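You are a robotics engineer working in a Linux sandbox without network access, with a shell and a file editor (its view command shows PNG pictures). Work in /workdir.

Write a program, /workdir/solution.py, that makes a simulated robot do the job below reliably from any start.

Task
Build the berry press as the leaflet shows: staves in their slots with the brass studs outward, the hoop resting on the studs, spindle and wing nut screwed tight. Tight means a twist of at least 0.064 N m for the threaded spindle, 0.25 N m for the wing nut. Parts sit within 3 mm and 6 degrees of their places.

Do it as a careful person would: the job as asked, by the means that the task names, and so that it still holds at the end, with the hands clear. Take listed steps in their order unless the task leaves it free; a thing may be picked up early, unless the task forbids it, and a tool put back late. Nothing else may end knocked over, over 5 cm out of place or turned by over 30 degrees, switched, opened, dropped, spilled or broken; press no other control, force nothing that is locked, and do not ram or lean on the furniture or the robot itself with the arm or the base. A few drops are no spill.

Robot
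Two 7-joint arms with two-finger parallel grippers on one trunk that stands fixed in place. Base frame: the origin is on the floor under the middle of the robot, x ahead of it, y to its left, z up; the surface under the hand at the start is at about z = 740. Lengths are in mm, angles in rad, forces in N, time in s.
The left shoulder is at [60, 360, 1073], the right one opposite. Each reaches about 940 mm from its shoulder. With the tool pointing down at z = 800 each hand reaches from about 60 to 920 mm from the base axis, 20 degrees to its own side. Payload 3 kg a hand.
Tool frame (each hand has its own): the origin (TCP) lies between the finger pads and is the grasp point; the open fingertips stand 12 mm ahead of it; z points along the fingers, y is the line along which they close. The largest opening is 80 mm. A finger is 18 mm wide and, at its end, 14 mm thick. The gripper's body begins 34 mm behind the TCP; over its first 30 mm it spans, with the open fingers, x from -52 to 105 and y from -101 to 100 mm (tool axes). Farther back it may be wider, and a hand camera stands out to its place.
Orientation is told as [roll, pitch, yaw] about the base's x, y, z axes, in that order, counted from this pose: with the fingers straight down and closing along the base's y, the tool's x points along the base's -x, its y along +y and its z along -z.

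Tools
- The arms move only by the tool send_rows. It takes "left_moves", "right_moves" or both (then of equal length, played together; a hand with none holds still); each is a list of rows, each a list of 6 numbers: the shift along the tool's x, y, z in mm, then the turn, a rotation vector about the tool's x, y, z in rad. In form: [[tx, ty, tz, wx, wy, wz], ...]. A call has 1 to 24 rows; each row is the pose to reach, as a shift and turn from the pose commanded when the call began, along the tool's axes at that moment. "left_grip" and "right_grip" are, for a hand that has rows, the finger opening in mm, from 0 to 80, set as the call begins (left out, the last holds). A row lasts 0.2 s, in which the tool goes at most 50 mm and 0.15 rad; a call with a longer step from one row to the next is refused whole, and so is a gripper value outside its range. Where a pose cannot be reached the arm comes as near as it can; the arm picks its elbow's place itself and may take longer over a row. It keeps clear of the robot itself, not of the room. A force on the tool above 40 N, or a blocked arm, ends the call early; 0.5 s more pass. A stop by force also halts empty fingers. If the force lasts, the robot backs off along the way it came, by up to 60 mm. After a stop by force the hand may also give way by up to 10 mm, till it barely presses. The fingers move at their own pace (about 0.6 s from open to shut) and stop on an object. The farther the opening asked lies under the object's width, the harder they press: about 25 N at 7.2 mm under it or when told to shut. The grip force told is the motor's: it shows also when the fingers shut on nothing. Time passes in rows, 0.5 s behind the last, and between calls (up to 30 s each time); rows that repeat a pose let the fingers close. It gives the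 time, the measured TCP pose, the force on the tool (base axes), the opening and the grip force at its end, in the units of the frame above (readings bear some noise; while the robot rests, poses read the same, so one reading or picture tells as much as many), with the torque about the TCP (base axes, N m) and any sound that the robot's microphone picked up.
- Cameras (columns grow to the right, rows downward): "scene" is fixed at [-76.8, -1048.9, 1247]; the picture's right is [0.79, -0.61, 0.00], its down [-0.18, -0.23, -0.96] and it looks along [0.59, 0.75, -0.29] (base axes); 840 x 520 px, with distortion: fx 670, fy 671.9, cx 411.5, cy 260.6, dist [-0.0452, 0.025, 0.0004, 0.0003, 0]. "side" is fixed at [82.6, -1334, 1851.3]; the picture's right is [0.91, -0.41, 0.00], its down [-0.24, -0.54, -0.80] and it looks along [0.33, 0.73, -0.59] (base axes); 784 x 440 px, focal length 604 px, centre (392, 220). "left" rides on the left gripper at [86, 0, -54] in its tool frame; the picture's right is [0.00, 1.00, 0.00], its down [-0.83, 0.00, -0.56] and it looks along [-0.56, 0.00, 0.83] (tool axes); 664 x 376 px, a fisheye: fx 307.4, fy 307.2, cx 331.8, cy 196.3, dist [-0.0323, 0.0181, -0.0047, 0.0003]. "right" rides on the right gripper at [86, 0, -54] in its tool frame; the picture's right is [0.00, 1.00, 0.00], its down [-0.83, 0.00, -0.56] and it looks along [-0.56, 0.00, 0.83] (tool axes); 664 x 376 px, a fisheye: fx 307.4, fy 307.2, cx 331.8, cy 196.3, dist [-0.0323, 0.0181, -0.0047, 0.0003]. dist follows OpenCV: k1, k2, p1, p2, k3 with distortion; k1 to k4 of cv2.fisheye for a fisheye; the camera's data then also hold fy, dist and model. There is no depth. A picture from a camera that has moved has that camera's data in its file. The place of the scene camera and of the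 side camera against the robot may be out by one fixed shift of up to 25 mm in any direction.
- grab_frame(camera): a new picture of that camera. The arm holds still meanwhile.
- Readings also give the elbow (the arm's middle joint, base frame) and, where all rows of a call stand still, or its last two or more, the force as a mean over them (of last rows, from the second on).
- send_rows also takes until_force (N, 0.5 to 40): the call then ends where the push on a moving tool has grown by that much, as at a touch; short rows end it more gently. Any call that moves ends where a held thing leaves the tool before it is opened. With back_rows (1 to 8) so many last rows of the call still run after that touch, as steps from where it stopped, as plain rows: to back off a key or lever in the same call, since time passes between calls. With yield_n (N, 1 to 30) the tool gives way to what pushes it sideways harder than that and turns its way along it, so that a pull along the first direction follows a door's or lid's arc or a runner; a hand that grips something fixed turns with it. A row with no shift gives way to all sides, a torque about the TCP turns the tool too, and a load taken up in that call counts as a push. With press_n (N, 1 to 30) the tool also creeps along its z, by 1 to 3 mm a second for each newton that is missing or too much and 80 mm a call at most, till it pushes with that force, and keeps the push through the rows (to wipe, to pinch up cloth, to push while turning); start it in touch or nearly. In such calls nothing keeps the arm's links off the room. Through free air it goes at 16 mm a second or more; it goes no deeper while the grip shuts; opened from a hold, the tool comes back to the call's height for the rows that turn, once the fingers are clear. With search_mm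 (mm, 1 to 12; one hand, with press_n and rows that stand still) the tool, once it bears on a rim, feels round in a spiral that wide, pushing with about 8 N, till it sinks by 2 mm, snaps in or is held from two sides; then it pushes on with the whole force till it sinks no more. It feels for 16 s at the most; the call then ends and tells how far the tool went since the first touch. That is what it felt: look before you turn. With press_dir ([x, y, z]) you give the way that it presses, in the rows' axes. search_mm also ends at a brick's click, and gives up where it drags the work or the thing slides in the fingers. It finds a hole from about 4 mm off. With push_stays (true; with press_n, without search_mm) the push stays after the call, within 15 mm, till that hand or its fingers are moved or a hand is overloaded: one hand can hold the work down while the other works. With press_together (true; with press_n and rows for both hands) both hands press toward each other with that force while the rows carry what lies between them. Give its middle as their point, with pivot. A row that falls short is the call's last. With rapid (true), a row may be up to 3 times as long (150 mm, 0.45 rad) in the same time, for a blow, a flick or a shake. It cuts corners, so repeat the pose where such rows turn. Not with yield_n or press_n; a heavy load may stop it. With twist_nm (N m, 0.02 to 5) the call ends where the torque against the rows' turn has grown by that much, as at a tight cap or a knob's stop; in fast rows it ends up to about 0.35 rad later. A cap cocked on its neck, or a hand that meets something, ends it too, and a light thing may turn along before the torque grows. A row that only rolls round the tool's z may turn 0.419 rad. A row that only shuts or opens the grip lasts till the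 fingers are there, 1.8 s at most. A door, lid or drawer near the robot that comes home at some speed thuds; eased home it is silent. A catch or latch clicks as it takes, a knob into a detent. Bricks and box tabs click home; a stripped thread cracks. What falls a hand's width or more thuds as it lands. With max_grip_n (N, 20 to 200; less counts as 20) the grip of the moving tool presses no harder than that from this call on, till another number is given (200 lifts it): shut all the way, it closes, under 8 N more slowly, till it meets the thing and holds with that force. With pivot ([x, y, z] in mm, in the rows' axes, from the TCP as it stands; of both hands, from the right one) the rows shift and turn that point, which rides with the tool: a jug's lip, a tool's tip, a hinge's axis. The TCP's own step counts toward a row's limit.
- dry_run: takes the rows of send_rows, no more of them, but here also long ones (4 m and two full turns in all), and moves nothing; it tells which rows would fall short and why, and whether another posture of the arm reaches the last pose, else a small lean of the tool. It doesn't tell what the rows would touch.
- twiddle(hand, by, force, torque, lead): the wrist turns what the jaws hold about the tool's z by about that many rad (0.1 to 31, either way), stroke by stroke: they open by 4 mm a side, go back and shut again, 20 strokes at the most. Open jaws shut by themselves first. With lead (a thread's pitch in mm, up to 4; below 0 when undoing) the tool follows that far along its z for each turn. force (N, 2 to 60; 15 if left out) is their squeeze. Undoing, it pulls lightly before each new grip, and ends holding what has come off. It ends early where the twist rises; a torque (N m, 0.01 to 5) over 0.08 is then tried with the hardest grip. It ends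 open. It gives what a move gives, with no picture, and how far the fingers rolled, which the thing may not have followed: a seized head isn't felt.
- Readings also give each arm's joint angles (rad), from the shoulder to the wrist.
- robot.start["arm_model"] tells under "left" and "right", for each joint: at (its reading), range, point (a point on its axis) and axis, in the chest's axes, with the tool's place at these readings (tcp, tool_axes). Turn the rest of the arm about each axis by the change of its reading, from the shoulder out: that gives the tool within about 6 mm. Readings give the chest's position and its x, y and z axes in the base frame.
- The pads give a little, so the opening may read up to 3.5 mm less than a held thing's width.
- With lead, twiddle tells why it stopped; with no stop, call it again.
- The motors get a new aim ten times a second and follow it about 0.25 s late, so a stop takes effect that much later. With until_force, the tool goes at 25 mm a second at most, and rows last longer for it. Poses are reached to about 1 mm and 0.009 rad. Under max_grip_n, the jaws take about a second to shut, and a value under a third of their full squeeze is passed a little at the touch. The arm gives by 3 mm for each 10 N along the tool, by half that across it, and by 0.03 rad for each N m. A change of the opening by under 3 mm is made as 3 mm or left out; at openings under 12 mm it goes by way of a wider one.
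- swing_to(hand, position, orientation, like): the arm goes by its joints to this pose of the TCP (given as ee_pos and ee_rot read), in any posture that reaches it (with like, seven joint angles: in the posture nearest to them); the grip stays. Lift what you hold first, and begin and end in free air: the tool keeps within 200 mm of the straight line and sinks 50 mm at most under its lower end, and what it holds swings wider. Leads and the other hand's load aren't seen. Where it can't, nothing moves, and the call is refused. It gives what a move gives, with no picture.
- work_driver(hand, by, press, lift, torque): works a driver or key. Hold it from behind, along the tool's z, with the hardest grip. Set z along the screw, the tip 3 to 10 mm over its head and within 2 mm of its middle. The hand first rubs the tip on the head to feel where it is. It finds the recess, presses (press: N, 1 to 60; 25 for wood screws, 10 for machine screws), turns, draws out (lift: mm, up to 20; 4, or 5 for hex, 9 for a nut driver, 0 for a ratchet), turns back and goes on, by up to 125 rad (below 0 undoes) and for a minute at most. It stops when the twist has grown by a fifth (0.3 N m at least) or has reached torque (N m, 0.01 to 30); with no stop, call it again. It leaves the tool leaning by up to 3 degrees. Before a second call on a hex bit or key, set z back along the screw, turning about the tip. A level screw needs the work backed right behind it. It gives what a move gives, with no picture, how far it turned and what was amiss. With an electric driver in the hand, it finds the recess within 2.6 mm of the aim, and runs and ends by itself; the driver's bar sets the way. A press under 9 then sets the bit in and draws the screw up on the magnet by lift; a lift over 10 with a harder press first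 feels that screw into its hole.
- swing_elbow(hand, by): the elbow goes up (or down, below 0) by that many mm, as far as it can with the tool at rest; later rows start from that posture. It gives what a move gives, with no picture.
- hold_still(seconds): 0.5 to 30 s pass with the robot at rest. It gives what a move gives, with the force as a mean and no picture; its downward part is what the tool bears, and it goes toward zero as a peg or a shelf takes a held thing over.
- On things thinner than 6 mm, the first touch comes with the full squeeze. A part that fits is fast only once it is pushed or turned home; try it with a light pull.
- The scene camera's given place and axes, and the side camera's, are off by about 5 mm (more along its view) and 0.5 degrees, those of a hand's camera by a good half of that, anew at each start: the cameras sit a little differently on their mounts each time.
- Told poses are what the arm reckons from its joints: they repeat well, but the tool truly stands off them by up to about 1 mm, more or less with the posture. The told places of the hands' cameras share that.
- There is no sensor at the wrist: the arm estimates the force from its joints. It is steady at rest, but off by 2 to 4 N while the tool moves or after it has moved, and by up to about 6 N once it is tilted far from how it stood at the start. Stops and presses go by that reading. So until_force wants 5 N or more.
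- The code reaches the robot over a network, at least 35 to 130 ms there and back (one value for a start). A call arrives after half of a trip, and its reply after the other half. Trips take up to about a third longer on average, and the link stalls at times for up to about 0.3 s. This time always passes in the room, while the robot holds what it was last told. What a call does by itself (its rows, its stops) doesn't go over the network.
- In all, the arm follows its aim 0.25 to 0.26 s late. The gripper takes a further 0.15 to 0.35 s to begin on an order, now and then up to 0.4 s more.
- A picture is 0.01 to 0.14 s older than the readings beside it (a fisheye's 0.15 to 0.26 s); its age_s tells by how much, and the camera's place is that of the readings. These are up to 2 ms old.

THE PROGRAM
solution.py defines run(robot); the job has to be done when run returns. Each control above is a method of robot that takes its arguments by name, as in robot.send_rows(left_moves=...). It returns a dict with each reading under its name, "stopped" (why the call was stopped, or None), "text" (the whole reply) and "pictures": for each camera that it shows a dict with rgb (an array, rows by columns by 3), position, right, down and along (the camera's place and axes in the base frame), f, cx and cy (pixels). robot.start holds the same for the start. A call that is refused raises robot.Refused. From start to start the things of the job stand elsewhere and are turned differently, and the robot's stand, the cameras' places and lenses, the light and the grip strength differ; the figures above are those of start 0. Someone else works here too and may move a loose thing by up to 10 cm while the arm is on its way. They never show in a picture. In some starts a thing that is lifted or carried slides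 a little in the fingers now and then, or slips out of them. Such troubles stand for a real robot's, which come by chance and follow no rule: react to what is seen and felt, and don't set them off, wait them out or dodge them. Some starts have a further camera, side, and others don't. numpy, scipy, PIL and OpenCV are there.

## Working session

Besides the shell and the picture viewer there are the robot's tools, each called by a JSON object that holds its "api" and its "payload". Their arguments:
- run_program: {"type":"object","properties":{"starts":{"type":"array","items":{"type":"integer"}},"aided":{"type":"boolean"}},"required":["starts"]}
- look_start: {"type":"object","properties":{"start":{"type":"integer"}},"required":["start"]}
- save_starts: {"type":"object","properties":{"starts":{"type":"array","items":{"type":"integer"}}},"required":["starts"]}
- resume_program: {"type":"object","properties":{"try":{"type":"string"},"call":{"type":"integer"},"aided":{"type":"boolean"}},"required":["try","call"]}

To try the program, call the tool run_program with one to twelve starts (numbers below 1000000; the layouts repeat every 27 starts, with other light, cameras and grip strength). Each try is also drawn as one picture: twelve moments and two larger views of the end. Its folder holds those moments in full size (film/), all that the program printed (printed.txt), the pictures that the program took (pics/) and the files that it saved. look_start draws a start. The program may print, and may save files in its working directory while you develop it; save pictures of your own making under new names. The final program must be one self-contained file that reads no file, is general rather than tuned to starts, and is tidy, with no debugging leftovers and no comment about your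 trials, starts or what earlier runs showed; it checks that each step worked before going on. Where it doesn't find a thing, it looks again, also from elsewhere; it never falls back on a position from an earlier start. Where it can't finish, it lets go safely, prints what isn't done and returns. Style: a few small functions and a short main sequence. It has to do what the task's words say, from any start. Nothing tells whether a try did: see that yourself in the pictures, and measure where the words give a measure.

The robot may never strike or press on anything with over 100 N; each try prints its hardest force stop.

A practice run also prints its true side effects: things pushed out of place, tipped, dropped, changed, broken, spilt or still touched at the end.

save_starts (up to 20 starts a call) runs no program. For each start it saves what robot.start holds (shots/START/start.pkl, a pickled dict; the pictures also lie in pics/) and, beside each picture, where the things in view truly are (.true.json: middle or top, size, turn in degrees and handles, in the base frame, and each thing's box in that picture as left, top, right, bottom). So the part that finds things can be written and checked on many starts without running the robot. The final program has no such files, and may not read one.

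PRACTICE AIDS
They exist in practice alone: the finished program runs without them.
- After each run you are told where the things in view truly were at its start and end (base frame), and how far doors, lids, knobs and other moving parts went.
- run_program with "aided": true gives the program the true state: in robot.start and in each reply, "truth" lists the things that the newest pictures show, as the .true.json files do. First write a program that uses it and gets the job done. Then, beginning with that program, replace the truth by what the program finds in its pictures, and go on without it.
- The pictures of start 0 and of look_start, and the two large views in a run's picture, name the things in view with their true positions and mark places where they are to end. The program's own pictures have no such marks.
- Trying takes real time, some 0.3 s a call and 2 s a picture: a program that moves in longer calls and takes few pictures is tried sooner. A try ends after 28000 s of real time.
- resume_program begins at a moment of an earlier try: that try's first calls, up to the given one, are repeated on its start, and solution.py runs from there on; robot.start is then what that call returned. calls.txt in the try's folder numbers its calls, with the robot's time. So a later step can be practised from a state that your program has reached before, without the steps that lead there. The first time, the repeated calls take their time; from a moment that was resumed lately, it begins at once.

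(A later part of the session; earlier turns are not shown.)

```bash
cd /workdir && cat src/e_scene.py
```

```text
# ---------------------------------------------------------------- where things are

LOOSE = (3, 3, 2, 0.08, 0.08, 0.1)
LEVEL = (2, 2, 0.7, 0, 0, 0.05)
LEAST = {STAVE.name: (0.28, 0.56), SPINDLE.name: (0.3, 0.48), SPRING.name: (0.33, 0.3), HOOP.name: (0.53, 0.3)}  # score, agreement
SURVEY = (-100, -265), (70, -265), (-90, 265), (70, 265), (-130, -430), (100, -430), (-130, -60), (120, -90), (-110, 430), (100, 90)


class Stuck(Exception):
    pass


class Thing:
    """The place is None while it is not known; the misses are tool poses at which gripping it failed."""

    def __init__(self, kind, place=None):
        self.kind, self.place, self.misses = kind, place, []


def known(things):
    return [thing for thing in things if thing.place is not None]


def middle_of(kind, place):
    return moved(place, kind.shape.middle)


def wobbles(kind, place, tip=0.2):
    """A pose, and the same turned and tipped a little about the thing's middle."""
    middle = middle_of(kind, place)
    tips = [STILL] + [about(middle, (tip * np.cos(a), tip * np.sin(a), 0)) for a in around(8) if tip]
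    turns = (0, -0.06, 0.06, -0.12, 0.12) if len(kind.rests) > 1 else (0,)
    return [tipped @ about(middle, (0, 0, angle)) @ place for tipped in tips for angle in turns]


def leanings(place):
    """Poses of a stave that keeps its foot where it was, but leans."""
    return [place @ pose((0, 0, 4), (x, y, 0)) for x in np.arange(-1, 1.01, 0.08) for y in (-0.45, -0.22, 0, 0.22, 0.45)]


def merit(seen):
    return seen.score * seen.agreement


def convinces(kind, seen):
    """Thin things show only some of their edges; coils and threads show as stripes rather than as an outline."""
    return seen.agreement > 0.5 or kind is not PAN and merit(seen) > 0.19 or kind in (SPRING, SPINDLE) and seen.score > 0.36


def unrolled(kind, place):
    """A round thing that lies on its side, told with its y level."""
    if kind not in (SPRING, SPINDLE, SPACER) or abs(place[2, 2]) > 0.95:
        return place
    return place @ turn(z=np.arctan2(-place[2, 1], -place[2, 0]))


def way_round(views, kind, seen):
    """A stave's outline is much the same from either face and either end: tries which way round the pictures bear out."""
    if kind is not STAVE:
        return seen
    fits = [refine(views, kind.shape, seen.place @ twin, LOOSE) for twin in spun(2, STILL, flip(94), flip(100))]
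    evidence = [(agreement - 0.35) * sum(len(view.visible(kind.shape, inv(view.camera) @ place)) for view in views) for agreement, place in fits]
    best = np.argmax([evidence[0] + 5, *evidence[1:]])
    return Sighting(seen.score, *fits[best]) if best else seen


def along_spout(views, place, before=None):
    """Turns the pan's pose by whole slots till its x points along the grey spout. Where that hardly shows, it points as before."""
    spout = SPOUT.at[:3, 3] + np.outer(range(6, 26), SPOUT.at[:3, 2])
    grey = lambda view, place: view.at(view.likeness(GREY), moved(place, spout)).mean()
    shows = lambda place: sum(grey(view, place) - max(grey(view, place @ shift(y=side)) for side in (14, -14)) for view in views)
    unturned = lambda place: before is not None and not differ(before, place, np.inf, PI / 10)
    return max((place @ twist for twist in spun(10)), key=lambda place: shows(place) + 0.45 * unturned(place))


def triangulate(views, view, kind, guess):
    """Of the poses that look much like the guess in one picture, those that suit all pictures best."""
    middle, along = middle_of(kind, guess), guess[:3, 2 if abs(guess[2, 2]) < 0.7 else 0]
    ray = unit(middle - view.camera[:3, 3])
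    across = unit(np.cross(ray, along))
    shifts = np.array(list(itertools.product(range(-99, 31, 3), range(-24, 25, 8), (-1.5, 0, 1.5)))) @ [ray, np.cross(across, ray), across]
    tilts, rolls = {STAVE.name: (8, 5), SPINDLE.name: (7, 0), SPRING.name: (0, 0)}.get(kind.name, (4, 2))
    found = []
    for tilt, twist, roll in itertools.product(range(-tilts, tilts + 1), (-1, 0, 1), range(-rolls, rolls + 1)):
        place = about(middle, 0.05 * twist * ray) @ about(middle, 0.14 * tilt * across) @ about(middle, 0.29 * roll * along) @ guess
        scores = sum(view.rate(kind.shape, place, shifts) for view in views)
        found.append((scores.max(), pose(shifts[scores.argmax()]) @ place))
    return [place for _, place in sorted(found, key=lambda pair: -pair[0])[:3]]


class Scene:
    def __init__(self, robot):
        self.hands = Hand(robot, "left"), Hand(robot, "right")
        self.bench, self.pan = None, Thing(PAN)
        self.things, self.fitted = [self.pan], []

    def add(self, kind, place=None):
        self.things.append(Thing(kind, place))
        return self.things[-1]

    def besides(self, *left_out):
        return [(thing.kind.shape, thing.place) for thing in known(self.things) if thing not in left_out]

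    def around(self, thing):
        return [(BENCH, self.bench), *self.besides(thing)]

    def in_press(self, kind, place):
        return norm(middle_of(kind, place)[:2] - self.pan.place[:2, 3]) < 95

    def floors(self, points, margin=0):
        """The height of the table or the bench under points, which are given in the bench's axes."""
        return np.max([z * (BENCH.distance(points * (1, 1, 0) + (0, 0, z - 4)) < -margin) for z in (19.3, 10)], 0)

    def grounded(self, view, kind, place):
        """Slides a guess along the line of sight till it rests on what lies under it."""
        ray = middle_of(kind, place) - view.camera[:3, 3]
        for _ in range(2):
            points = moved(inv(self.bench) @ place, kind.shape.points[::3])
            place = pose(ray * (self.floors(points, 3) - points[:, 2]).max() / min(ray[2], -1)) @ place
        return place

    def flat(self, kind, place):
        """The nearest pose in which a thing rests flat on the table or the bench."""
        up = place[:3, :3] @ max((rest[2, :3] for rest in kind.rests), key=lambda up: up @ place[2, :3])
        axis = np.cross(up, [0, 0, 1])
        place = about(middle_of(kind, place), unit(axis) * np.arctan2(norm(axis), up[2])) @ place
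        points = moved(inv(self.bench) @ place, kind.shape.points)
        return shift(z=np.percentile(self.floors(points), 70) - points[:, 2].min()) @ place

    def sunk(self, kind, place):
        return self.bench[2, 3] - moved(place, kind.shape.points)[:, 2].min()

    def on_table(self, kind, place):
        """Whether a guess lies within the table's front edge, which itself looks much like a stave."""
        return moved(inv(self.bench), middle_of(kind, place))[0] > TABLE_EDGE + (15 if kind is STAVE else -15)

    def likelier(self, kind, level, tipped):
        """A thing lies flat unless it clearly shows tipped."""
        return tipped if tipped.agreement > level.agreement + 0.08 and self.sunk(kind, tipped.place) < 6 else level

    def locate(self, view, kind, guess, reach):
        """Finds a loose thing near a guess in one picture."""
        flat, places = self.flat(kind, guess), wobbles(kind, guess)
        if differ(guess, flat, 20, 0.5):
            return view.settle(kind.shape, [guess], 5, LOOSE)
        level = view.settle(kind.shape, wobbles(kind, flat, 0), reach, LEVEL)
        if kind is SPRING:
            return level
        tipped = view.settle(kind.shape, [guess] + [self.grounded(view, kind, place) for place in places], reach, LOOSE)
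        return self.likelier(kind, level, tipped)

    def declutter(self, view):
        """Takes the edges of all that is known out of a picture's edginess. A fallen stave may share edges with the rack's rails."""
        view.behind(self.besides())
        edged = [(TABLE_FRONT, self.bench), (BOARDS, self.bench), (RAILS, self.bench), *self.besides()]
        for shape, place in [(shape, view.scan(shape, [place], 16 if shape is TABLE_FRONT else 5)[0][1]) for shape, place in edged]:
            view.discount(shape, place, OAK if shape is RAILS else None)
        return view

    def search(self, view, thing):
        """Seeks a thing wherever the picture shows edges of its colour that nothing known accounts for."""
        kind = thing.kind
        view.behind([], [(OFF_TABLE, self.bench), *self.besides(thing)])
        strange = view.edginess.max(0) * (view.depth == view.field.max()) * cv2.dilate(view.likeness(kind.shape.colour), np.ones((5, 5)))
        likely = cv2.dilate(cv2.blur(strange, (25, 25)), np.ones((60, 60))) * (view.field > 0)
        spots = [self.bench @ shift(x, y, 10) for x in range(TABLE_EDGE + 10, 200, 64) for y in range(-512, 513, 64)]
        spots = [(view.at(likely, spot[:3, 3]), spot) for spot in spots if norm((spot - view.camera)[:3, 3]) < 480]
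        spots = [spot for chance, spot in sorted(spots, key=lambda pair: -pair[0])[:2000 // len(kind.rests)] if chance > 0.1]
        guesses = view.scan(kind.shape, [spot @ rest for spot in spots for rest in kind.rests], 32)
        guesses = [guess for _, guess in guesses if self.on_table(kind, guess)][:5]
        found = [self.locate(view, kind, self.grounded(view, kind, guess), 7) for guess in guesses]
        return max(found, key=merit, default=Sighting(0, 0, None))

    def note(self, thing, place):
        for fitted in self.fitted if thing is self.pan else ():
            fitted.place = place @ inv(thing.place) @ fitted.place
        thing.place = unrolled(thing.kind, place)

    def follow(self, view, thing):
        """Corrects a thing's pose from a picture. Tells whether it still is about where it was."""
        kind = thing.kind
        view.behind(self.around(thing))
        if kind not in (PAN, SPINDLE, STAVE) or abs(thing.place[2, 2]) < 0.2:
            seen = self.locate(view, kind, thing.place, 12)
        elif thing.place[2, 2] > 0.998:
            seen = view.settle(kind.shape, [thing.place], 12, LEVEL)
        else:
            seen = view.settle(kind.shape, [thing.place], 5, LOOSE)
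        if convinces(kind, seen):
            self.note(thing, seen.place)
        return convinces(kind, seen)

    def sees_pan(self, view):
        return len(view.behind(self.around(self.pan)).visible(PAN.shape, inv(view.camera) @ self.pan.place)) > 115

    def route(self, hand, start, target, load):
        """Poses that lead up, across and down, over everything on the way."""
        points = np.vstack([gripper(80).points, moved(load.hold, load.thing.kind.shape.points)]) if load else gripper(80).points
        way = [start] + hand.path(start, target)
        hang = max(-(points @ row[2, :3]).min() for row in way)
        tops = [moved(place, shape.points)[:, 2].max() for shape, place in self.besides(load and load.thing)
                if min(norm((row - place)[:2, 3]) for row in way) < 190]
        height = max(tops + [self.bench[2, 3] + 90]) + 15 + hang
        return [at_height(tool, max(height, tool[2, 3])) for tool in (start, target)] + [target]

    def park(self, hand):
        if norm((hand.aim - hand.home)[:3, 3]) > 20:
            hand.move(*self.route(hand, hand.aim, hand.home, hand.load))

    def go(self, hand, target, grip=None):
        """Takes a hand to a pose, after the other one has made room. Tells why that was cut short, if it was."""
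        self.park(self.hands[hand is self.hands[0]])
        if not differ(hand.aim, target, 20, 0.15):
            return hand.move(target, grip=grip)
        up, *onward = self.route(hand, hand.aim, target, hand.load)
        return hand.move(up) or hand.move(*onward, grip=grip)

    def look_at(self, point, height=255):
        """Takes a picture of a point of the table with the hand that has it easier."""
        hand = min(self.hands, key=lambda hand: norm(point - hand.shoulder))
        way = (point - hand.shoulder)[:2]
        x, y = hand.shoulder[:2] + unit(way) * np.clip(norm(way) - 50, 400, 740)
        self.go(hand, shift(x, y, self.bench[2, 3] + height) @ turn(z=np.arctan2(way[1], way[0])) @ DOWN, grip=80)
        return hand.look()

    def nearby(self, views, thing, place):
        """Guesses for a thing that has shifted or tipped a little from a pose."""
        kind = thing.kind
        places = leanings(place) if kind is STAVE else wobbles(kind, place, 0.2 * (kind is not SPRING))
        return [place] + [guess for view in views for _, guess in view.behind(self.around(thing)).scan(kind.shape, places, 16)[:2]]

    def fallen(self, views, thing, place):
        """Guesses for a thing that has fallen over near a pose, maybe onto something."""
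        kind, (x, y, _) = thing.kind, middle_of(thing.kind, place)
        spots = [shift(x + dx, y + dy, self.bench[2, 3] + 22) for dx in (-60, 0, 60) for dy in (-60, 0, 60)]
        found = [(*view.behind([]).scan(kind.shape, [spot @ rest for rest in kind.rests], 30)[0], view) for view in views for spot in spots]
        found = sorted((entry for entry in found if self.on_table(kind, entry[1])), key=lambda entry: -entry[0])[:6]
        views = [view.behind(self.around(thing)) for view in views]
        return [place for _, guess, view in found for place in triangulate(views, view, kind, guess)]

    def pin_down(self, views, kind, guess):
        """Fits a guess to several pictures."""
        def fitted(start, spread):
            agreement, place = refine(views, kind.shape, start, spread)
            return Sighting(np.mean([view.rate(kind.shape, place, np.zeros((1, 3))) for view in views]), agreement, place)

        seen = fitted(guess, LEVEL if kind is SPRING else (4, 4, 4, 0.1, 0.1, 0.1))
        flat = self.flat(kind, seen.place)
        return seen if differ(seen.place, flat, 20, 0.5) else self.likelier(kind, fitted(flat, LEVEL), seen)

    def confirm(self, thing, place):
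        """Looks at a place from three sides. Tells whether the thing is there or near by, and if so notes its pose."""
        kind, middle, thing.place = thing.kind, middle_of(thing.kind, place), None
        height = np.clip(2 * (middle[2] - self.bench[2, 3]) + 100, 215, 300)
        views = [self.declutter(self.look_at(middle + aside, height)) for aside in ((25, 0, 0), (-55, 70, 0), (-55, -70, 0))]
        (score, agreement), found = LEAST.get(kind.name, (0.42, 0.48)), []
        for guessing in self.nearby, self.fallen:
            fits = [self.pin_down(views, kind, guess) for guess in guessing(views, thing, place)]
            for seen in sorted((seen for seen in fits if seen.agreement > agreement - 0.08), key=merit)[-4:]:
                seen = way_round(views, kind, seen)
                if seen.agreement > agreement and seen.score > score - 0.07 * (seen.agreement > 0.68) and self.sunk(kind, seen.place) < 10:
                    found.append(seen)
            if any(merit(seen) > 0.3 for seen in found):
                break
        if found:
            self.note(thing, max(found, key=merit).place)
        return bool(found)

    def find(self, things):
        """Looks at one part of the table after another till all the things are found."""
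        doubts = []
        for x, y in SURVEY:
            missing = [thing for thing in things if thing.place is None]
            view = missing and self.declutter(self.look_at(moved(self.bench, np.array([x, y, 0]))))
            for thing in missing:
                score, agreement, place = self.search(view, thing)
                if score > 0.52 and agreement > 0.53 and thing.kind not in (STAVE, SPINDLE):
                    self.note(thing, place)
                elif score > 0.33 and agreement > 0.35 and all(other is not thing or differ(place, doubt, 30, PI) for other, doubt in doubts):
                    doubts.append((thing, place))
                    self.confirm(thing, place)
        for thing in things:
            if thing.place is None:
                raise Stuck(f"the {thing.kind.name} is nowhere to be seen")

    def find_again(self, thing, *places):
        """For a thing that does not show where it should: tries the likely places. Failing that, it has no place for now."""
        if thing is self.pan:
            return self.find_pan(thing.place[:3, 3])
        any(self.confirm(thing, place) for place in places)

    def check_near(self, place):
        """Sees whether the loose things round a place have been knocked."""
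        near = [thing for thing in known(self.things[1:]) if thing not in self.fitted and norm((thing.place - place)[:2, 3]) < 115]
        view = near and self.look_at(place[:3, 3])
        for thing in near:
            before = thing.place
            if not self.follow(view, thing) and not self.confirm(thing, before):
                thing.place = before

    def measure_mount(self, hand):
        """Finds how a camera sits on its hand from where it sees the finger pads."""
        view = hand.look()
        shape = pads(hand.opening)
        guess = view.scan(shape, [view.tool @ shift(z=z) for z in range(-16, 17)], 16, axes=view.tool)[0][1]
        agreement, place = refine([view], shape, guess, (3, 3, 3, 0.005, 0.005, 0.005), view.camera)
        if agreement < 0.6:
            raise Stuck(f"the {hand.side} camera does not show the fingers")
        hand.mount = inv(place) @ view.camera
        view.camera = view.tool @ hand.mount
        return view

    def find_bench(self, hand):
        """Finds the two boards, and measures their colour as this hand's camera shows it."""
        for x, y in ((600, 280), (660, 150), (600, 400)):
            hand.move(at_height(hand.home, hand.aim[2, 3]), pose(hand.shoulder * (1, 0, 1) + (x, hand.sign * (360 - y), -50)) @ DOWN)
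            view = hand.look().behind([])
            guesses = [shift(x, y, 740) @ turn(z=angle) for x in (680, 780) for y in range(-200, 201, 100)
                       for angle in np.arange(-0.15, 0.16, 0.03)]
            guess = view.scan(BENCH, guesses, 50)[0][1]
            agreement, place = refine([view], BENCH, guess, (5, 5, 3, 0, 0, 0.03), windows=(8, 5, 3, 2, 1.5))
            if agreement > 0.5:
                self.bench = place
                shades = view.at(view.light, moved(place, BENCH.core))[view.at(view.depth, moved(place, BENCH.core)) > 1000]
                hand.tint = np.median(shades / shades[:, 1:2], 0)
                return
        raise Stuck("the boards are nowhere to be seen")

    def find_pan(self, point):
        """Finds the pan: first its middle, then its slots, then which way the spout points."""
        for offset in ((-60, 0, 0), (-60, 90, 0), (-60, -90, 0), (-170, 0, 0)):
            view = self.look_at(point + offset)
            if self.fitted and self.follow(view, self.pan):
                return
            guesses = [self.bench @ shift(x, y) for x in range(-170, 200, 60) for y in range(-180, 181, 60)]
            middle = view.behind(self.besides(self.pan, *self.fitted)).scan(PAN.shape, guesses, 30)[0][1]
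            score, _, place = view.settle(PAN.shape, [middle @ twist for twist in spun(12, span=PI / 5)], 4, LEVEL)
            place = along_spout([view], place, self.pan.place)
            contents = [(thing.kind.shape, place @ inv(self.pan.place) @ thing.place) for thing in self.fitted]
            agreement, place = refine([view.behind(self.besides(self.pan, *self.fitted) + contents)], PAN.shape, place, LEVEL)
            if agreement > 0.6 and score > (0.3 if self.fitted else 0.5):
                return self.note(self.pan, place)
        raise Stuck("the pan is nowhere to be seen")

    def calibrate(self, hand, own_pads):
        """Sets a camera's mount exactly: seen from three sides, the pan has to come out in one place."""
        views = []
        for yaw in (0.3, -0.9, -2.1):
            self.go(hand, pose(self.pan.place[:3, 3] + (0, 0, 190)) @ turn(z=hand.sign * yaw) @ shift(-45) @ DOWN, grip=80)
            views.append(hand.look())
            if not self.follow(views[-1], self.pan):
                return False
        camera = lambda x: inv(hand.mount @ pose(x[:3], x[3:6]))
        pan = lambda x: self.pan.place @ pose(x[6:9], x[9:])
        x, _ = fit([(own_pads, pads(80), camera)] + [(view, PAN.shape, lambda x, view=view: camera(x) @ inv(view.tool) @ pan(x)) for view in views],
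                   (2, 2, 2, 0.005, 0.005, 0.005, 2, 2, 2, 0, 0, 0.02))
        hand.mount, self.pan.place = inv(camera(x)), along_spout(views, pan(x))
        return True
```

```bash
cd /workdir && cat src/c_vision.py; cat hooks.py; cat resume.py; cat build.sh
```

```text
# ---------------------------------------------------------------- vision

class View:
    """One picture of a hand camera, with the pose and opening of that hand."""

    def __init__(self, picture, tool, opening, mount, tint):
        self.tool, self.opening, self.camera, self.tint = tool, round(opening), tool @ mount, tint
        self.focus = np.array([picture["f"], picture["fy"]], np.float32)
        self.centre = np.array([picture["cx"], picture["cy"]], np.float32)
        self.lens = [float(k) for k in picture["dist"]]
        light = (picture["rgb"].astype(np.float32) / 255) ** 2.2
        self.light = cv2.GaussianBlur(light * (0.15 / np.percentile(light[:, 100:-100, 0], 50)), (0, 0), 0.6)
        self.field = np.zeros(light.shape[:2], np.float32)
        cv2.circle(self.field, (light.shape[1] // 2, light.shape[0] // 2), 322, 1e6, -1)
        self.field[:4] = self.field[-4:] = self.field[:, :20] = self.field[:, -20:] = 0
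        self.depth = self.field

    def edginess(self):
        """Eight layers, one for each direction: how clearly an edge runs that way near each pixel."""
        shade = np.sqrt(self.light + 0.003)
        right, down = cv2.Sobel(shade, -1, 1, 0), cv2.Sobel(shade, -1, 0, 1)
        strength = norm(np.hypot(right, down), axis=2) + 1e-6
        layers = [cv2.dilate(np.minimum(strength / 0.25, 1) * (norm(down * np.cos(a) - right * np.sin(a), axis=2) / strength) ** 8,
                             np.ones((3, 3))) for a in around(8) / 2]
        return layers - np.mean(layers, 0) / 2

    @functools.lru_cache(4)
    def likeness(self, colour):
        """How near each pixel's hue is to a colour, which is told against the boards' own and with a tolerance."""
        if colour is None:
            return np.ones_like(self.field)
        shade = np.sqrt(cv2.GaussianBlur(self.light, (0, 0), 1) / self.tint + 1e-5)
        angle = np.arccos(np.minimum(shade @ colour[:3] / norm(shade, axis=2) / norm(colour[:3]), 1))
        return (1 / (1 + (angle / colour[3] / 1.4) ** 4)).astype(np.float32)

    def pixels(self, points):
        """Where points given in the camera's axes lie in the picture."""
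        radius = np.hypot(points[..., 0], points[..., 1]) + 1e-6
        angle = np.arctan2(radius, points[..., 2])
        square, (a, b, c, d) = np.minimum(angle * angle, 2), self.lens
        scale = angle * (1 + square * (a + square * (b + square * (c + square * d)))) / radius
        return points[..., :2] * scale[..., None] * self.focus + self.centre

    def read(self, image, pixels, *layer):
        column = np.clip(pixels[..., 0] + 0.5, 0, self.field.shape[1] - 1).astype(int)
        row = np.clip(pixels[..., 1] + 0.5, 0, self.field.shape[0] - 1).astype(int)
        return image[(*layer, row, column)]

    def at(self, image, points):
        return self.read(image, self.pixels(moved(inv(self.camera), points)))

    def rays(self):
        """The line of sight of each pixel, in the camera's axes."""
        spots = (np.indices(self.field.shape)[::-1].transpose(1, 2, 0) - self.centre) / self.focus
        radius, angles = norm(spots, axis=2, keepdims=True) + 1e-9, np.linspace(0, 1.5, 60)
        radii = (self.pixels(np.c_[np.sin(angles), 0 * angles, np.cos(angles)]) - self.centre)[:, 0] / self.focus[0]
        angle = np.interp(radius, radii, angles)
        return np.dstack([spots / radius * np.sin(angle), np.cos(angle)])

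    def behind(self, things, masks=()):
        """Notes how far one sees past the fingers and these (shape, pose) pairs; masks also hide what lies just before them."""
        self.depth = self.field.copy()
        for lead, (shape, place) in [*itertools.product([-6], [(fingers(self.opening), self.tool), *things]), *itertools.product([60], masks)]:
            camera = inv(place) @ self.camera
            for solid in shape.solids:
                pixels = self.pixels(moved(inv(camera), solid.points))
                (left, top), (right, bottom) = np.maximum([pixels.min(0) - 2, pixels.max(0) + 3], 0).astype(int)
                area = np.s_[top:bottom, left:right]
                self.depth[area] = np.minimum(self.depth[area], solid.entry(camera[:3, 3], self.rays[area] @ camera[:3, :3].T) - lead)
        self.depth = cv2.erode(self.depth, np.ones((3, 3)), iterations=3 if masks else 1)
        return self

    def directions(self, edges):
        """For edge elements in the camera's axes: which layer of the edginess they belong to."""
        along = np.diff(self.pixels(edges), axis=1)[:, 0]
        return np.round(np.arctan2(along[:, 1], along[:, 0]) * 8 / PI).astype(int) % 8

    def discount(self, shape, place, spared=None):
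        """Takes the edges of a known thing out of the edginess, but not where they border on the spared colour."""
        place = inv(self.camera) @ place
        edges = moved(place, self.visible(shape, place))
        if spared:
            edges = edges[self.read(cv2.dilate(self.likeness(spared), np.ones((9, 9))), self.pixels(edges[:, 0])) < 0.7]
        for pixel, layer in zip(self.pixels(edges[:, 0]).round().astype(int), self.directions(edges)):
            for beside in (-1, 0, 1):
                cv2.circle(self.edginess[(layer + beside) % 8], pixel, 4, 0, -1)

    def match(self, edges, window, colour):
        """For edge elements in the camera's axes: the nearest edge of that colour in the picture, its normal and strength."""
        ends = self.pixels(edges)
        spot, along = ends[:, 0], ends[:, 1] - ends[:, 0]
        along /= norm(along, axis=1, keepdims=True) + 1e-12
        across = along[:, ::-1] * (-1, 1)
        steps = np.arange(-window - 1, window + 1.01, 0.25)
        grid = spot[:, None] + across[:, None] * steps[:, None]
        profile = np.mean([cv2.remap(self.light, (grid + side * along[:, None]).astype(np.float32), None, cv2.INTER_CUBIC)
                           for side in (-1.5, 0, 1.5)], 0)
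        level = np.sqrt(np.maximum(profile.mean(1, keepdims=True), 0) + 0.003)
        slope = 11 * norm((profile[:, 4:] - profile[:, :-4]) / level, axis=2)
        before, middle, after, steps = slope[:, :-2], slope[:, 1:-1], slope[:, 2:], steps[3:-3]
        peaks = (middle >= before) & (middle > after) & (middle > 0.25)
        hue = self.read(self.likeness(colour), grid)
        merit = np.minimum(middle, 1.2) * np.exp(-(steps / window) ** 2) * (0.2 + np.maximum(hue[:, :-6], hue[:, 6:]))
        best = np.arange(len(spot)), (peaks * merit).argmax(1)
        bend = np.minimum(before[best] - 2 * middle[best] + after[best], -1e-9)
        offset = steps[best[1]] + 0.25 * np.clip(0.5 * (before[best] - after[best]) / bend, -1, 1)
        return spot + across * offset[:, None], across, peaks[best] * np.minimum(middle[best], 1)

    def outline(self, shape, place, rough=False):
        """The edge elements of a thing placed in the camera's axes, thinned out where they crowd in the picture."""
        edges = shape.outline(inv(place)[:3, 3], rough)
        cells = self.pixels(moved(place, edges[:, 0])) // 1.5 @ (1, 4096)
        return edges[np.unique(cells, return_index=True)[1]]

    def visible(self, shape, place):
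        edges = self.outline(shape, place)
        points = moved(place, edges[:, 0])
        return edges[self.read(self.depth, self.pixels(points)) > norm(points, axis=1)]

    def rate(self, shape, guess, shifts):
        """How well the picture shows a thing at the guess, slid by each of the shifts."""
        place = inv(self.camera) @ guess
        edges = moved(place, self.outline(shape, place, rough=True))
        slid = (shifts @ self.camera[:3, :3])[:, None]
        pixels = self.pixels((edges[:, 0] + slid).astype(np.float32))
        shown = self.read(self.depth, pixels) > norm(edges[:, 0], axis=1)
        scores = np.where(shown, self.read(self.edginess, pixels, self.directions(edges)), 0.15).mean(1)
        if shape.colour:
            inside = self.pixels((moved(place, shape.core) + slid).astype(np.float32))
            scores *= np.minimum(1, 0.2 + self.read(self.likeness(shape.colour), inside).mean(1))
        return scores

    def scan(self, shape, guesses, reach, axes=STILL):
        """Slides each guess by up to reach along the x and y of axes. Gives (score, pose) pairs, the best first."""
        found = []
        for guess in guesses:
            steps = np.linspace(-reach, reach, 2 * int(110 * reach / norm(moved(guess, shape.middle) - self.camera[:3, 3]) + 0.9) + 1)
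            shifts = np.stack(np.meshgrid(steps, steps), -1).reshape(-1, 2) @ axes[:3, :2].T
            scores = self.rate(shape, guess, shifts)
            found.append((scores.max(), pose(shifts[scores.argmax()]) @ guess))
        return sorted(found, key=lambda pair: -pair[0])

    def settle(self, shape, guesses, reach, spread, axes=STILL):
        """Finds a thing near one of the guesses; spread tells how far it may shift and turn along the axes."""
        score, guess = self.scan(shape, guesses, reach, axes)[0]
        return Sighting(score, *refine([self], shape, guess, spread, axes))


Sighting = collections.namedtuple("Sighting", "score agreement place")


def fit(sightings, spread, windows=(4, 2.5, 1.5, 1.5)):
    """Finds the values x that lay the shapes' edges on the pictures' edges.

    A sighting is (view, shape, place), where place(x) is the shape's pose in the camera's axes;
    spread tells how far each value is expected to lie from zero. Gives x and the share of edges that agree.
    """
    spread = np.array(spread, float)
    x = np.zeros(len(spread))
    for window in windows:
        found = []
        for view, shape, place in sightings:
            edges = view.visible(shape, place(x * spread))
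            if len(edges) >= 12:
                found.append((view, place, edges[:, 0], *view.match(moved(place(x * spread), edges), window, shape.colour)))
        if not found:
            return x * spread, 0
        strength = np.concatenate([entry[-1] for entry in found])

        def misses(x):
            return np.concatenate([((view.pixels(moved(place(x * spread), points)) - spots) * across).sum(1)
                                   for view, place, points, spots, across, _ in found])

        for _ in range(3):
            miss = misses(x)
            slopes = np.array([(misses(x + nudge) - miss) / 1e-3 for nudge in 1e-3 * np.eye(len(x))])
            weighted = slopes * strength / (1 + (4 * miss / window) ** 2) / 0.6 ** 2
            x = x - np.linalg.solve(weighted @ slopes.T + np.eye(len(x)), weighted @ miss + x)
    return x * spread, np.mean(np.minimum(2 * strength, 1) / (1 + (misses(x) / 0.7) ** 4))


def refine(views, shape, guess, spread, axes=STILL, **options):
    """Corrects a thing's pose by shifts along the axes and turns about its middle. Gives the agreement and the pose."""
    frame = axes.copy()
    frame[:3, 3] = moved(guess, shape.middle)
    rest = inv(frame) @ guess
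    x, agreement = fit([(view, shape, lambda x, ahead=inv(view.camera) @ frame: ahead @ pose(x[:3], x[3:]) @ rest) for view in views],
                       spread, **options)
    return agreement, frame @ pose(x[:3], x[3:]) @ rest




# ---- development hooks
import pickle as _pk, time as _time
np.set_printoptions(precision=2, suppress=True, linewidth=200)
_n = [0]; _calls = [0]; _T = [0]; _S = [None]; _TR = [None]
def _p(*a): print(f'[{_calls[0]} {_T[0]:.0f}s]', *a, flush=True)
def _r(T): return None if T is None else np.round(as_row(T) * [1, 1, 1, 57.3, 57.3, 57.3], 1)
_init = View.__init__
def _vinit(self, picture, tool, opening, mount, tint):
    _init(self, picture, tool, opening, mount, tint); _n[0] += 1; self.n = _n[0]; sc = _S[0]
    _pk.dump(dict(picture={k: (cv2.imencode('.png', v)[1] if k == 'rgb' else v) for k, v in picture.items()}, tool=tool, opening=opening, mount=mount, tint=tint,
                  truth=_TR[0], bench=sc.bench, things=[(t.kind.name, t.place, t in sc.fitted) for t in sc.things]), open('view%03d.pkl' % _n[0], 'wb'))
View.__init__ = _vinit
_settle = View.settle
def _vsettle(self, shape, guesses, reach, *a, **k):
    s = _settle(self, shape, guesses, reach, *a, **k)
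    if reach != 7: _pk.dump((self.n, [n for n, kd in _KINDS.items() if kd.shape is shape][0], s.place, s.agreement, reach), open('fits.pkl', 'ab')); _last.append('%.2f' % s.agreement)
    return s
_last = []
def _ags():
    out = '/'.join(_last); _last.clear(); return out
View.settle = _vsettle
def _wrap(owner, name, show):
    old = owner[name] if isinstance(owner, dict) else getattr(owner, name)
    def new(*a, **k):
        out = old(*a, **k); text = show(out, *a, **k)
        if text and not _quiet[0]: _p(text)
        return out
    owner.__setitem__(name, new) if isinstance(owner, dict) else setattr(owner, name, new)
_wrap(Scene, 'search', lambda s, sc, v, t: s.score > .33 and f'  search v{v.n} {t.kind.name} {s.score:.2f} {s.agreement:.2f} {_r(s.place)}')
_wrap(Scene, 'confirm', lambda o, sc, t, p: (s := max(_wr[-2:], key=lambda s: (t.place is not None and not differ(unrolled(t.kind, s.place), t.place, .1, .01), s is _wr[-1]))) and f'  CONFIRM v{_n[0] - 2} {t.kind.name} {o} {s.score:.2f} {s.agreement:.2f} {np.round(middle_of(t.kind, s.place))} axis {s.place[:3, 2]} from {np.round(middle_of(t.kind, p))}')
_wr = []
_wrap(globals(), 'way_round', lambda s, *a: _wr.append(s))
_wrap(globals(), 'way_round', lambda s, vs, kind, old: s is not old and f'  OTHER WAY ROUND v{vs[0].n} {old.agreement:.2f}>{s.agreement:.2f}')
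_wrap(Scene, 'measure_mount', lambda v, sc, h: f'mount {h.side} {_r(h.mount)}')
_wrap(Scene, 'calibrate', lambda o, sc, h, v: f'calibrated {h.side} {_r(inv(v.camera) @ v.tool @ h.mount)} pan {_r(sc.pan.place)}')
_wrap(Scene, 'find_bench', lambda o, sc, h: f'bench {_r(sc.bench)} tint {h.tint}')
_wrap(Scene, 'find_pan', lambda o, sc, *a: f'pan {_r(sc.pan.place)}')
_wrap(Hand, 'steer', lambda o, h, t, p: f'  steer miss {moved(t, p) - moved(h.tool, p)} rot {_r(inv(t) @ h.tool)[3:]}')
_wrap(globals(), 'best_plan', lambda p, sc, things, *a, **k: things and f'plan {things[0].kind.name} ' + (f'{p.hand.side} cost {p.cost:.1f} at {np.round(p.thing.place[:3, 3])} lean {norm(swing_and_yaw(p.thing.place @ p.grip.tool)[0]):.2f}>{norm(swing_and_yaw(p.goal @ p.grip.tool)[0]):.2f} wound {p.hand.posture(p.thing.place @ p.grip.tool)[2]:.1f}>{p.hand.posture(p.goal @ p.grip.tool)[2]:.1f}' if p else 'NONE'))
_wrap(globals(), 'take', lambda o, *a, **k: o and f'  took, opening {o.hand.opening} off {_r(o.hand.load.hold @ o.grip.tool)}')
_wrap(globals(), 'lowest', lambda o, *a, **k: f'  lowest {o:.1f} of {a[-1]:.1f}')
_wrap(globals(), 'lower', lambda o, sc, h, goal, seat: f'  lowered {o} height {(h.tool @ h.load.hold @ shift(*h.load.thing.kind.shape.middle) - sc.pan.place @ seat.place @ shift(*h.load.thing.kind.shape.middle))[2, 3]:.1f}')
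_wrap(globals(), 'set_down', lambda o, sc, h, place: f'  SET DOWN {_r(place)}')
_stopovers = stopovers
_quiet = [0]
def stopovers(*a):
    _quiet[0] = 1; t = _time.process_time(); out = _stopovers(*a); _quiet[0] = 0; _p(f'  STOPOVERS {len(out)} {_r(out[0]) if out else None} cpu {_time.process_time() - t:.0f}'); return out
class _Robot:
    def __init__(s, robot): s.robot, s.start, s.Refused = robot, robot.start, robot.Refused
    def __getattr__(s, name):
        def call(**k):
            out = getattr(s.robot, name)(**k); _calls[0] += 1; _T[0] = out.get('t', _T[0]); _TR[0] = out.get('truth', _TR[0])
            extra = {a: b for a, b in out.items() if a not in ('text', 'pictures', 'stopped', 't', 'truth', 'taken', 'stops so far') and not a.startswith(('left_', 'right_', 'chest')) and 'joints allow' not in a and not a.startswith('stopped in')}
            if name != 'dry_run' and (out.get('stopped') or extra or name == 'twiddle'):
                side = 'left' if 'left_moves' in k or k.get('hand') == 'left' else 'right'
                why = (out.get('stopped') or '').split(': ', 1)[-1].split(';')[0].replace('the force on the tool', 'F').replace('changed by as much as was asked', 'touch')[:70]
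                _p('  !', name[:4], side[0], why, out.get(side + '_ee_pos'), out.get(side + '_force'), out.get(side + '_width'), str(extra)[:200] if extra else '', out['stopped'][:250] if '40' in str(out.get('stopped'))[:120] and 'until_force' not in k else '')
            return out
        return call
_sinit = Scene.__init__
def _scinit(self, robot): _sinit(self, _Robot(robot)); _S[0] = self
Scene.__init__ = _scinit
_KINDS = {k.name: k for k in (PAN, SPINDLE, STRAINER, SPRING, STAVE, HOOP, PLATE, SPACER, WASHER, NUT)}
def _save(sc):
    _pk.dump(dict(hands=[{k: v for k, v in vars(h).items() if k not in ('robot', 'load')} for h in sc.hands], bench=sc.bench, t=_T[0],
                  things=[(t.kind.name, t.place) for t in sc.things], fitted=[sc.things.index(t) for t in sc.fitted]), open('state%03d.pkl' % _calls[0], 'wb'))
def _load(robot, run, call):
    d = _pk.load(open('/workdir/runs/%s/state%03d.pkl' % (run, call), 'rb')); _calls[0] = call; _n[0] = 100
    sc = Scene.__new__(Scene); _S[0] = sc; sc.hands = Hand.__new__(Hand), Hand.__new__(Hand); r = _Robot(robot)
    for h, v in zip(sc.hands, d['hands']): vars(h).update(v, robot=r, load=None)
    rep = r.hold_still(seconds=0.5); [h.read(rep) for h in sc.hands]
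    sc.bench = d['bench']; sc.things = [Thing(_KINDS[n], p) for n, p in d['things']]; sc.pan = sc.things[0]; sc.fitted = [sc.things[i] for i in d['fitted']]
    return sc
_fit_part = fit_part
def fit_part(scene, things, *a, **k):
    _save(scene); _p('=== %s' % things[0].kind.name); out = _fit_part(scene, things, *a, **k); _save(scene); return out
_follow = Scene.follow
def _sfollow(sc, v, t):
    old = t.place; _last.clear(); ok = _follow(sc, v, t); d = _r(inv(old) @ t.place)
    if t.kind is not PAN or not ok or norm(d) > 1.2: _p(f'  follow v{v.n} {t.kind.name} {ok} {_ags()} {np.round(t.place[:3, 3], 1)} tilt {np.degrees(np.arccos(min(1, t.place[2, 2]))):.0f} d {d}')
    return ok
Scene.follow = _sfollow
_check_hold = check_hold
def check_hold(sc, h):
    _last.clear(); hold = h.load.hold; v = _check_hold(sc, h); new = h.load.hold; _p(f'  hold v{v.n} {_ags()} d {np.round((new - hold)[:3, 3], 1)} {_r(new @ inv(hold))[3:]}'); return v
_wrap(globals(), 'inspect', lambda o, sc, h, t, seat: f'  INSPECT v{_n[0]} {o} {_ags()}')
def _p(*a):
    with open('log.txt', 'a') as f: print(f'[{_calls[0]} {_T[0]:.0f}s]', *a, *([f'(cpu {_time.process_time():.0f} wall {_time.time() - _t0:.0f})'] if str(a[0]).startswith('===') else []), file=f)
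_wrap(globals(), 'half_turns', lambda o, h, g: f'  NUT tight {o} z {h.tool[2, 3]:.1f}')
_wrap(globals(), 'release', lambda o, *a: None if o else '  LOST')
_t0 = _time.time()
_slides = slides
def slides(*a):
    _quiet[0] = 1; t = _time.process_time(); out = _slides(*a); _quiet[0] = 0; _p(f'  PUSH ways {len(out)} {np.round(out[:2]).tolist()} cpu {_time.process_time() - t:.0f}'); return out
_wrap(globals(), 'shove', lambda o, sc, t: f'  PUSHED {o} {None if t.place is None else np.round(middle_of(t.kind, t.place))}')

def run(robot):
    scene = _load(robot, '047_start262', 459); _calls[0] = 484
    d = _pk.load(open('/workdir/runs/047_start262/view092.pkl', 'rb')); before = _pk.load(open('/workdir/runs/047_start262/view091.pkl', 'rb'))
    for t, (n, p, f) in zip(scene.things, d['things']): t.place = p
    for h in scene.hands: h.aim = h.tool
    k = [t.place is None for t in scene.things].index(True); origin = before['things'][k][1]
    scene.things[k].place = shift(z=200) @ origin
    recover(scene, scene.things[k], origin)
    build(scene)
    for hand in scene.hands: scene.park(hand)
#!/bin/bash
# build.sh [final] : joins src/*.py (+ hooks.py and extra files) into solution.py
cd /workdir
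if [ "$1" = final ]; then cat src/*.py > solution.py; else cat src/*.py hooks.py "$@" > solution.py; fi
python3 -c "import solution" && wc -l solution.py
```

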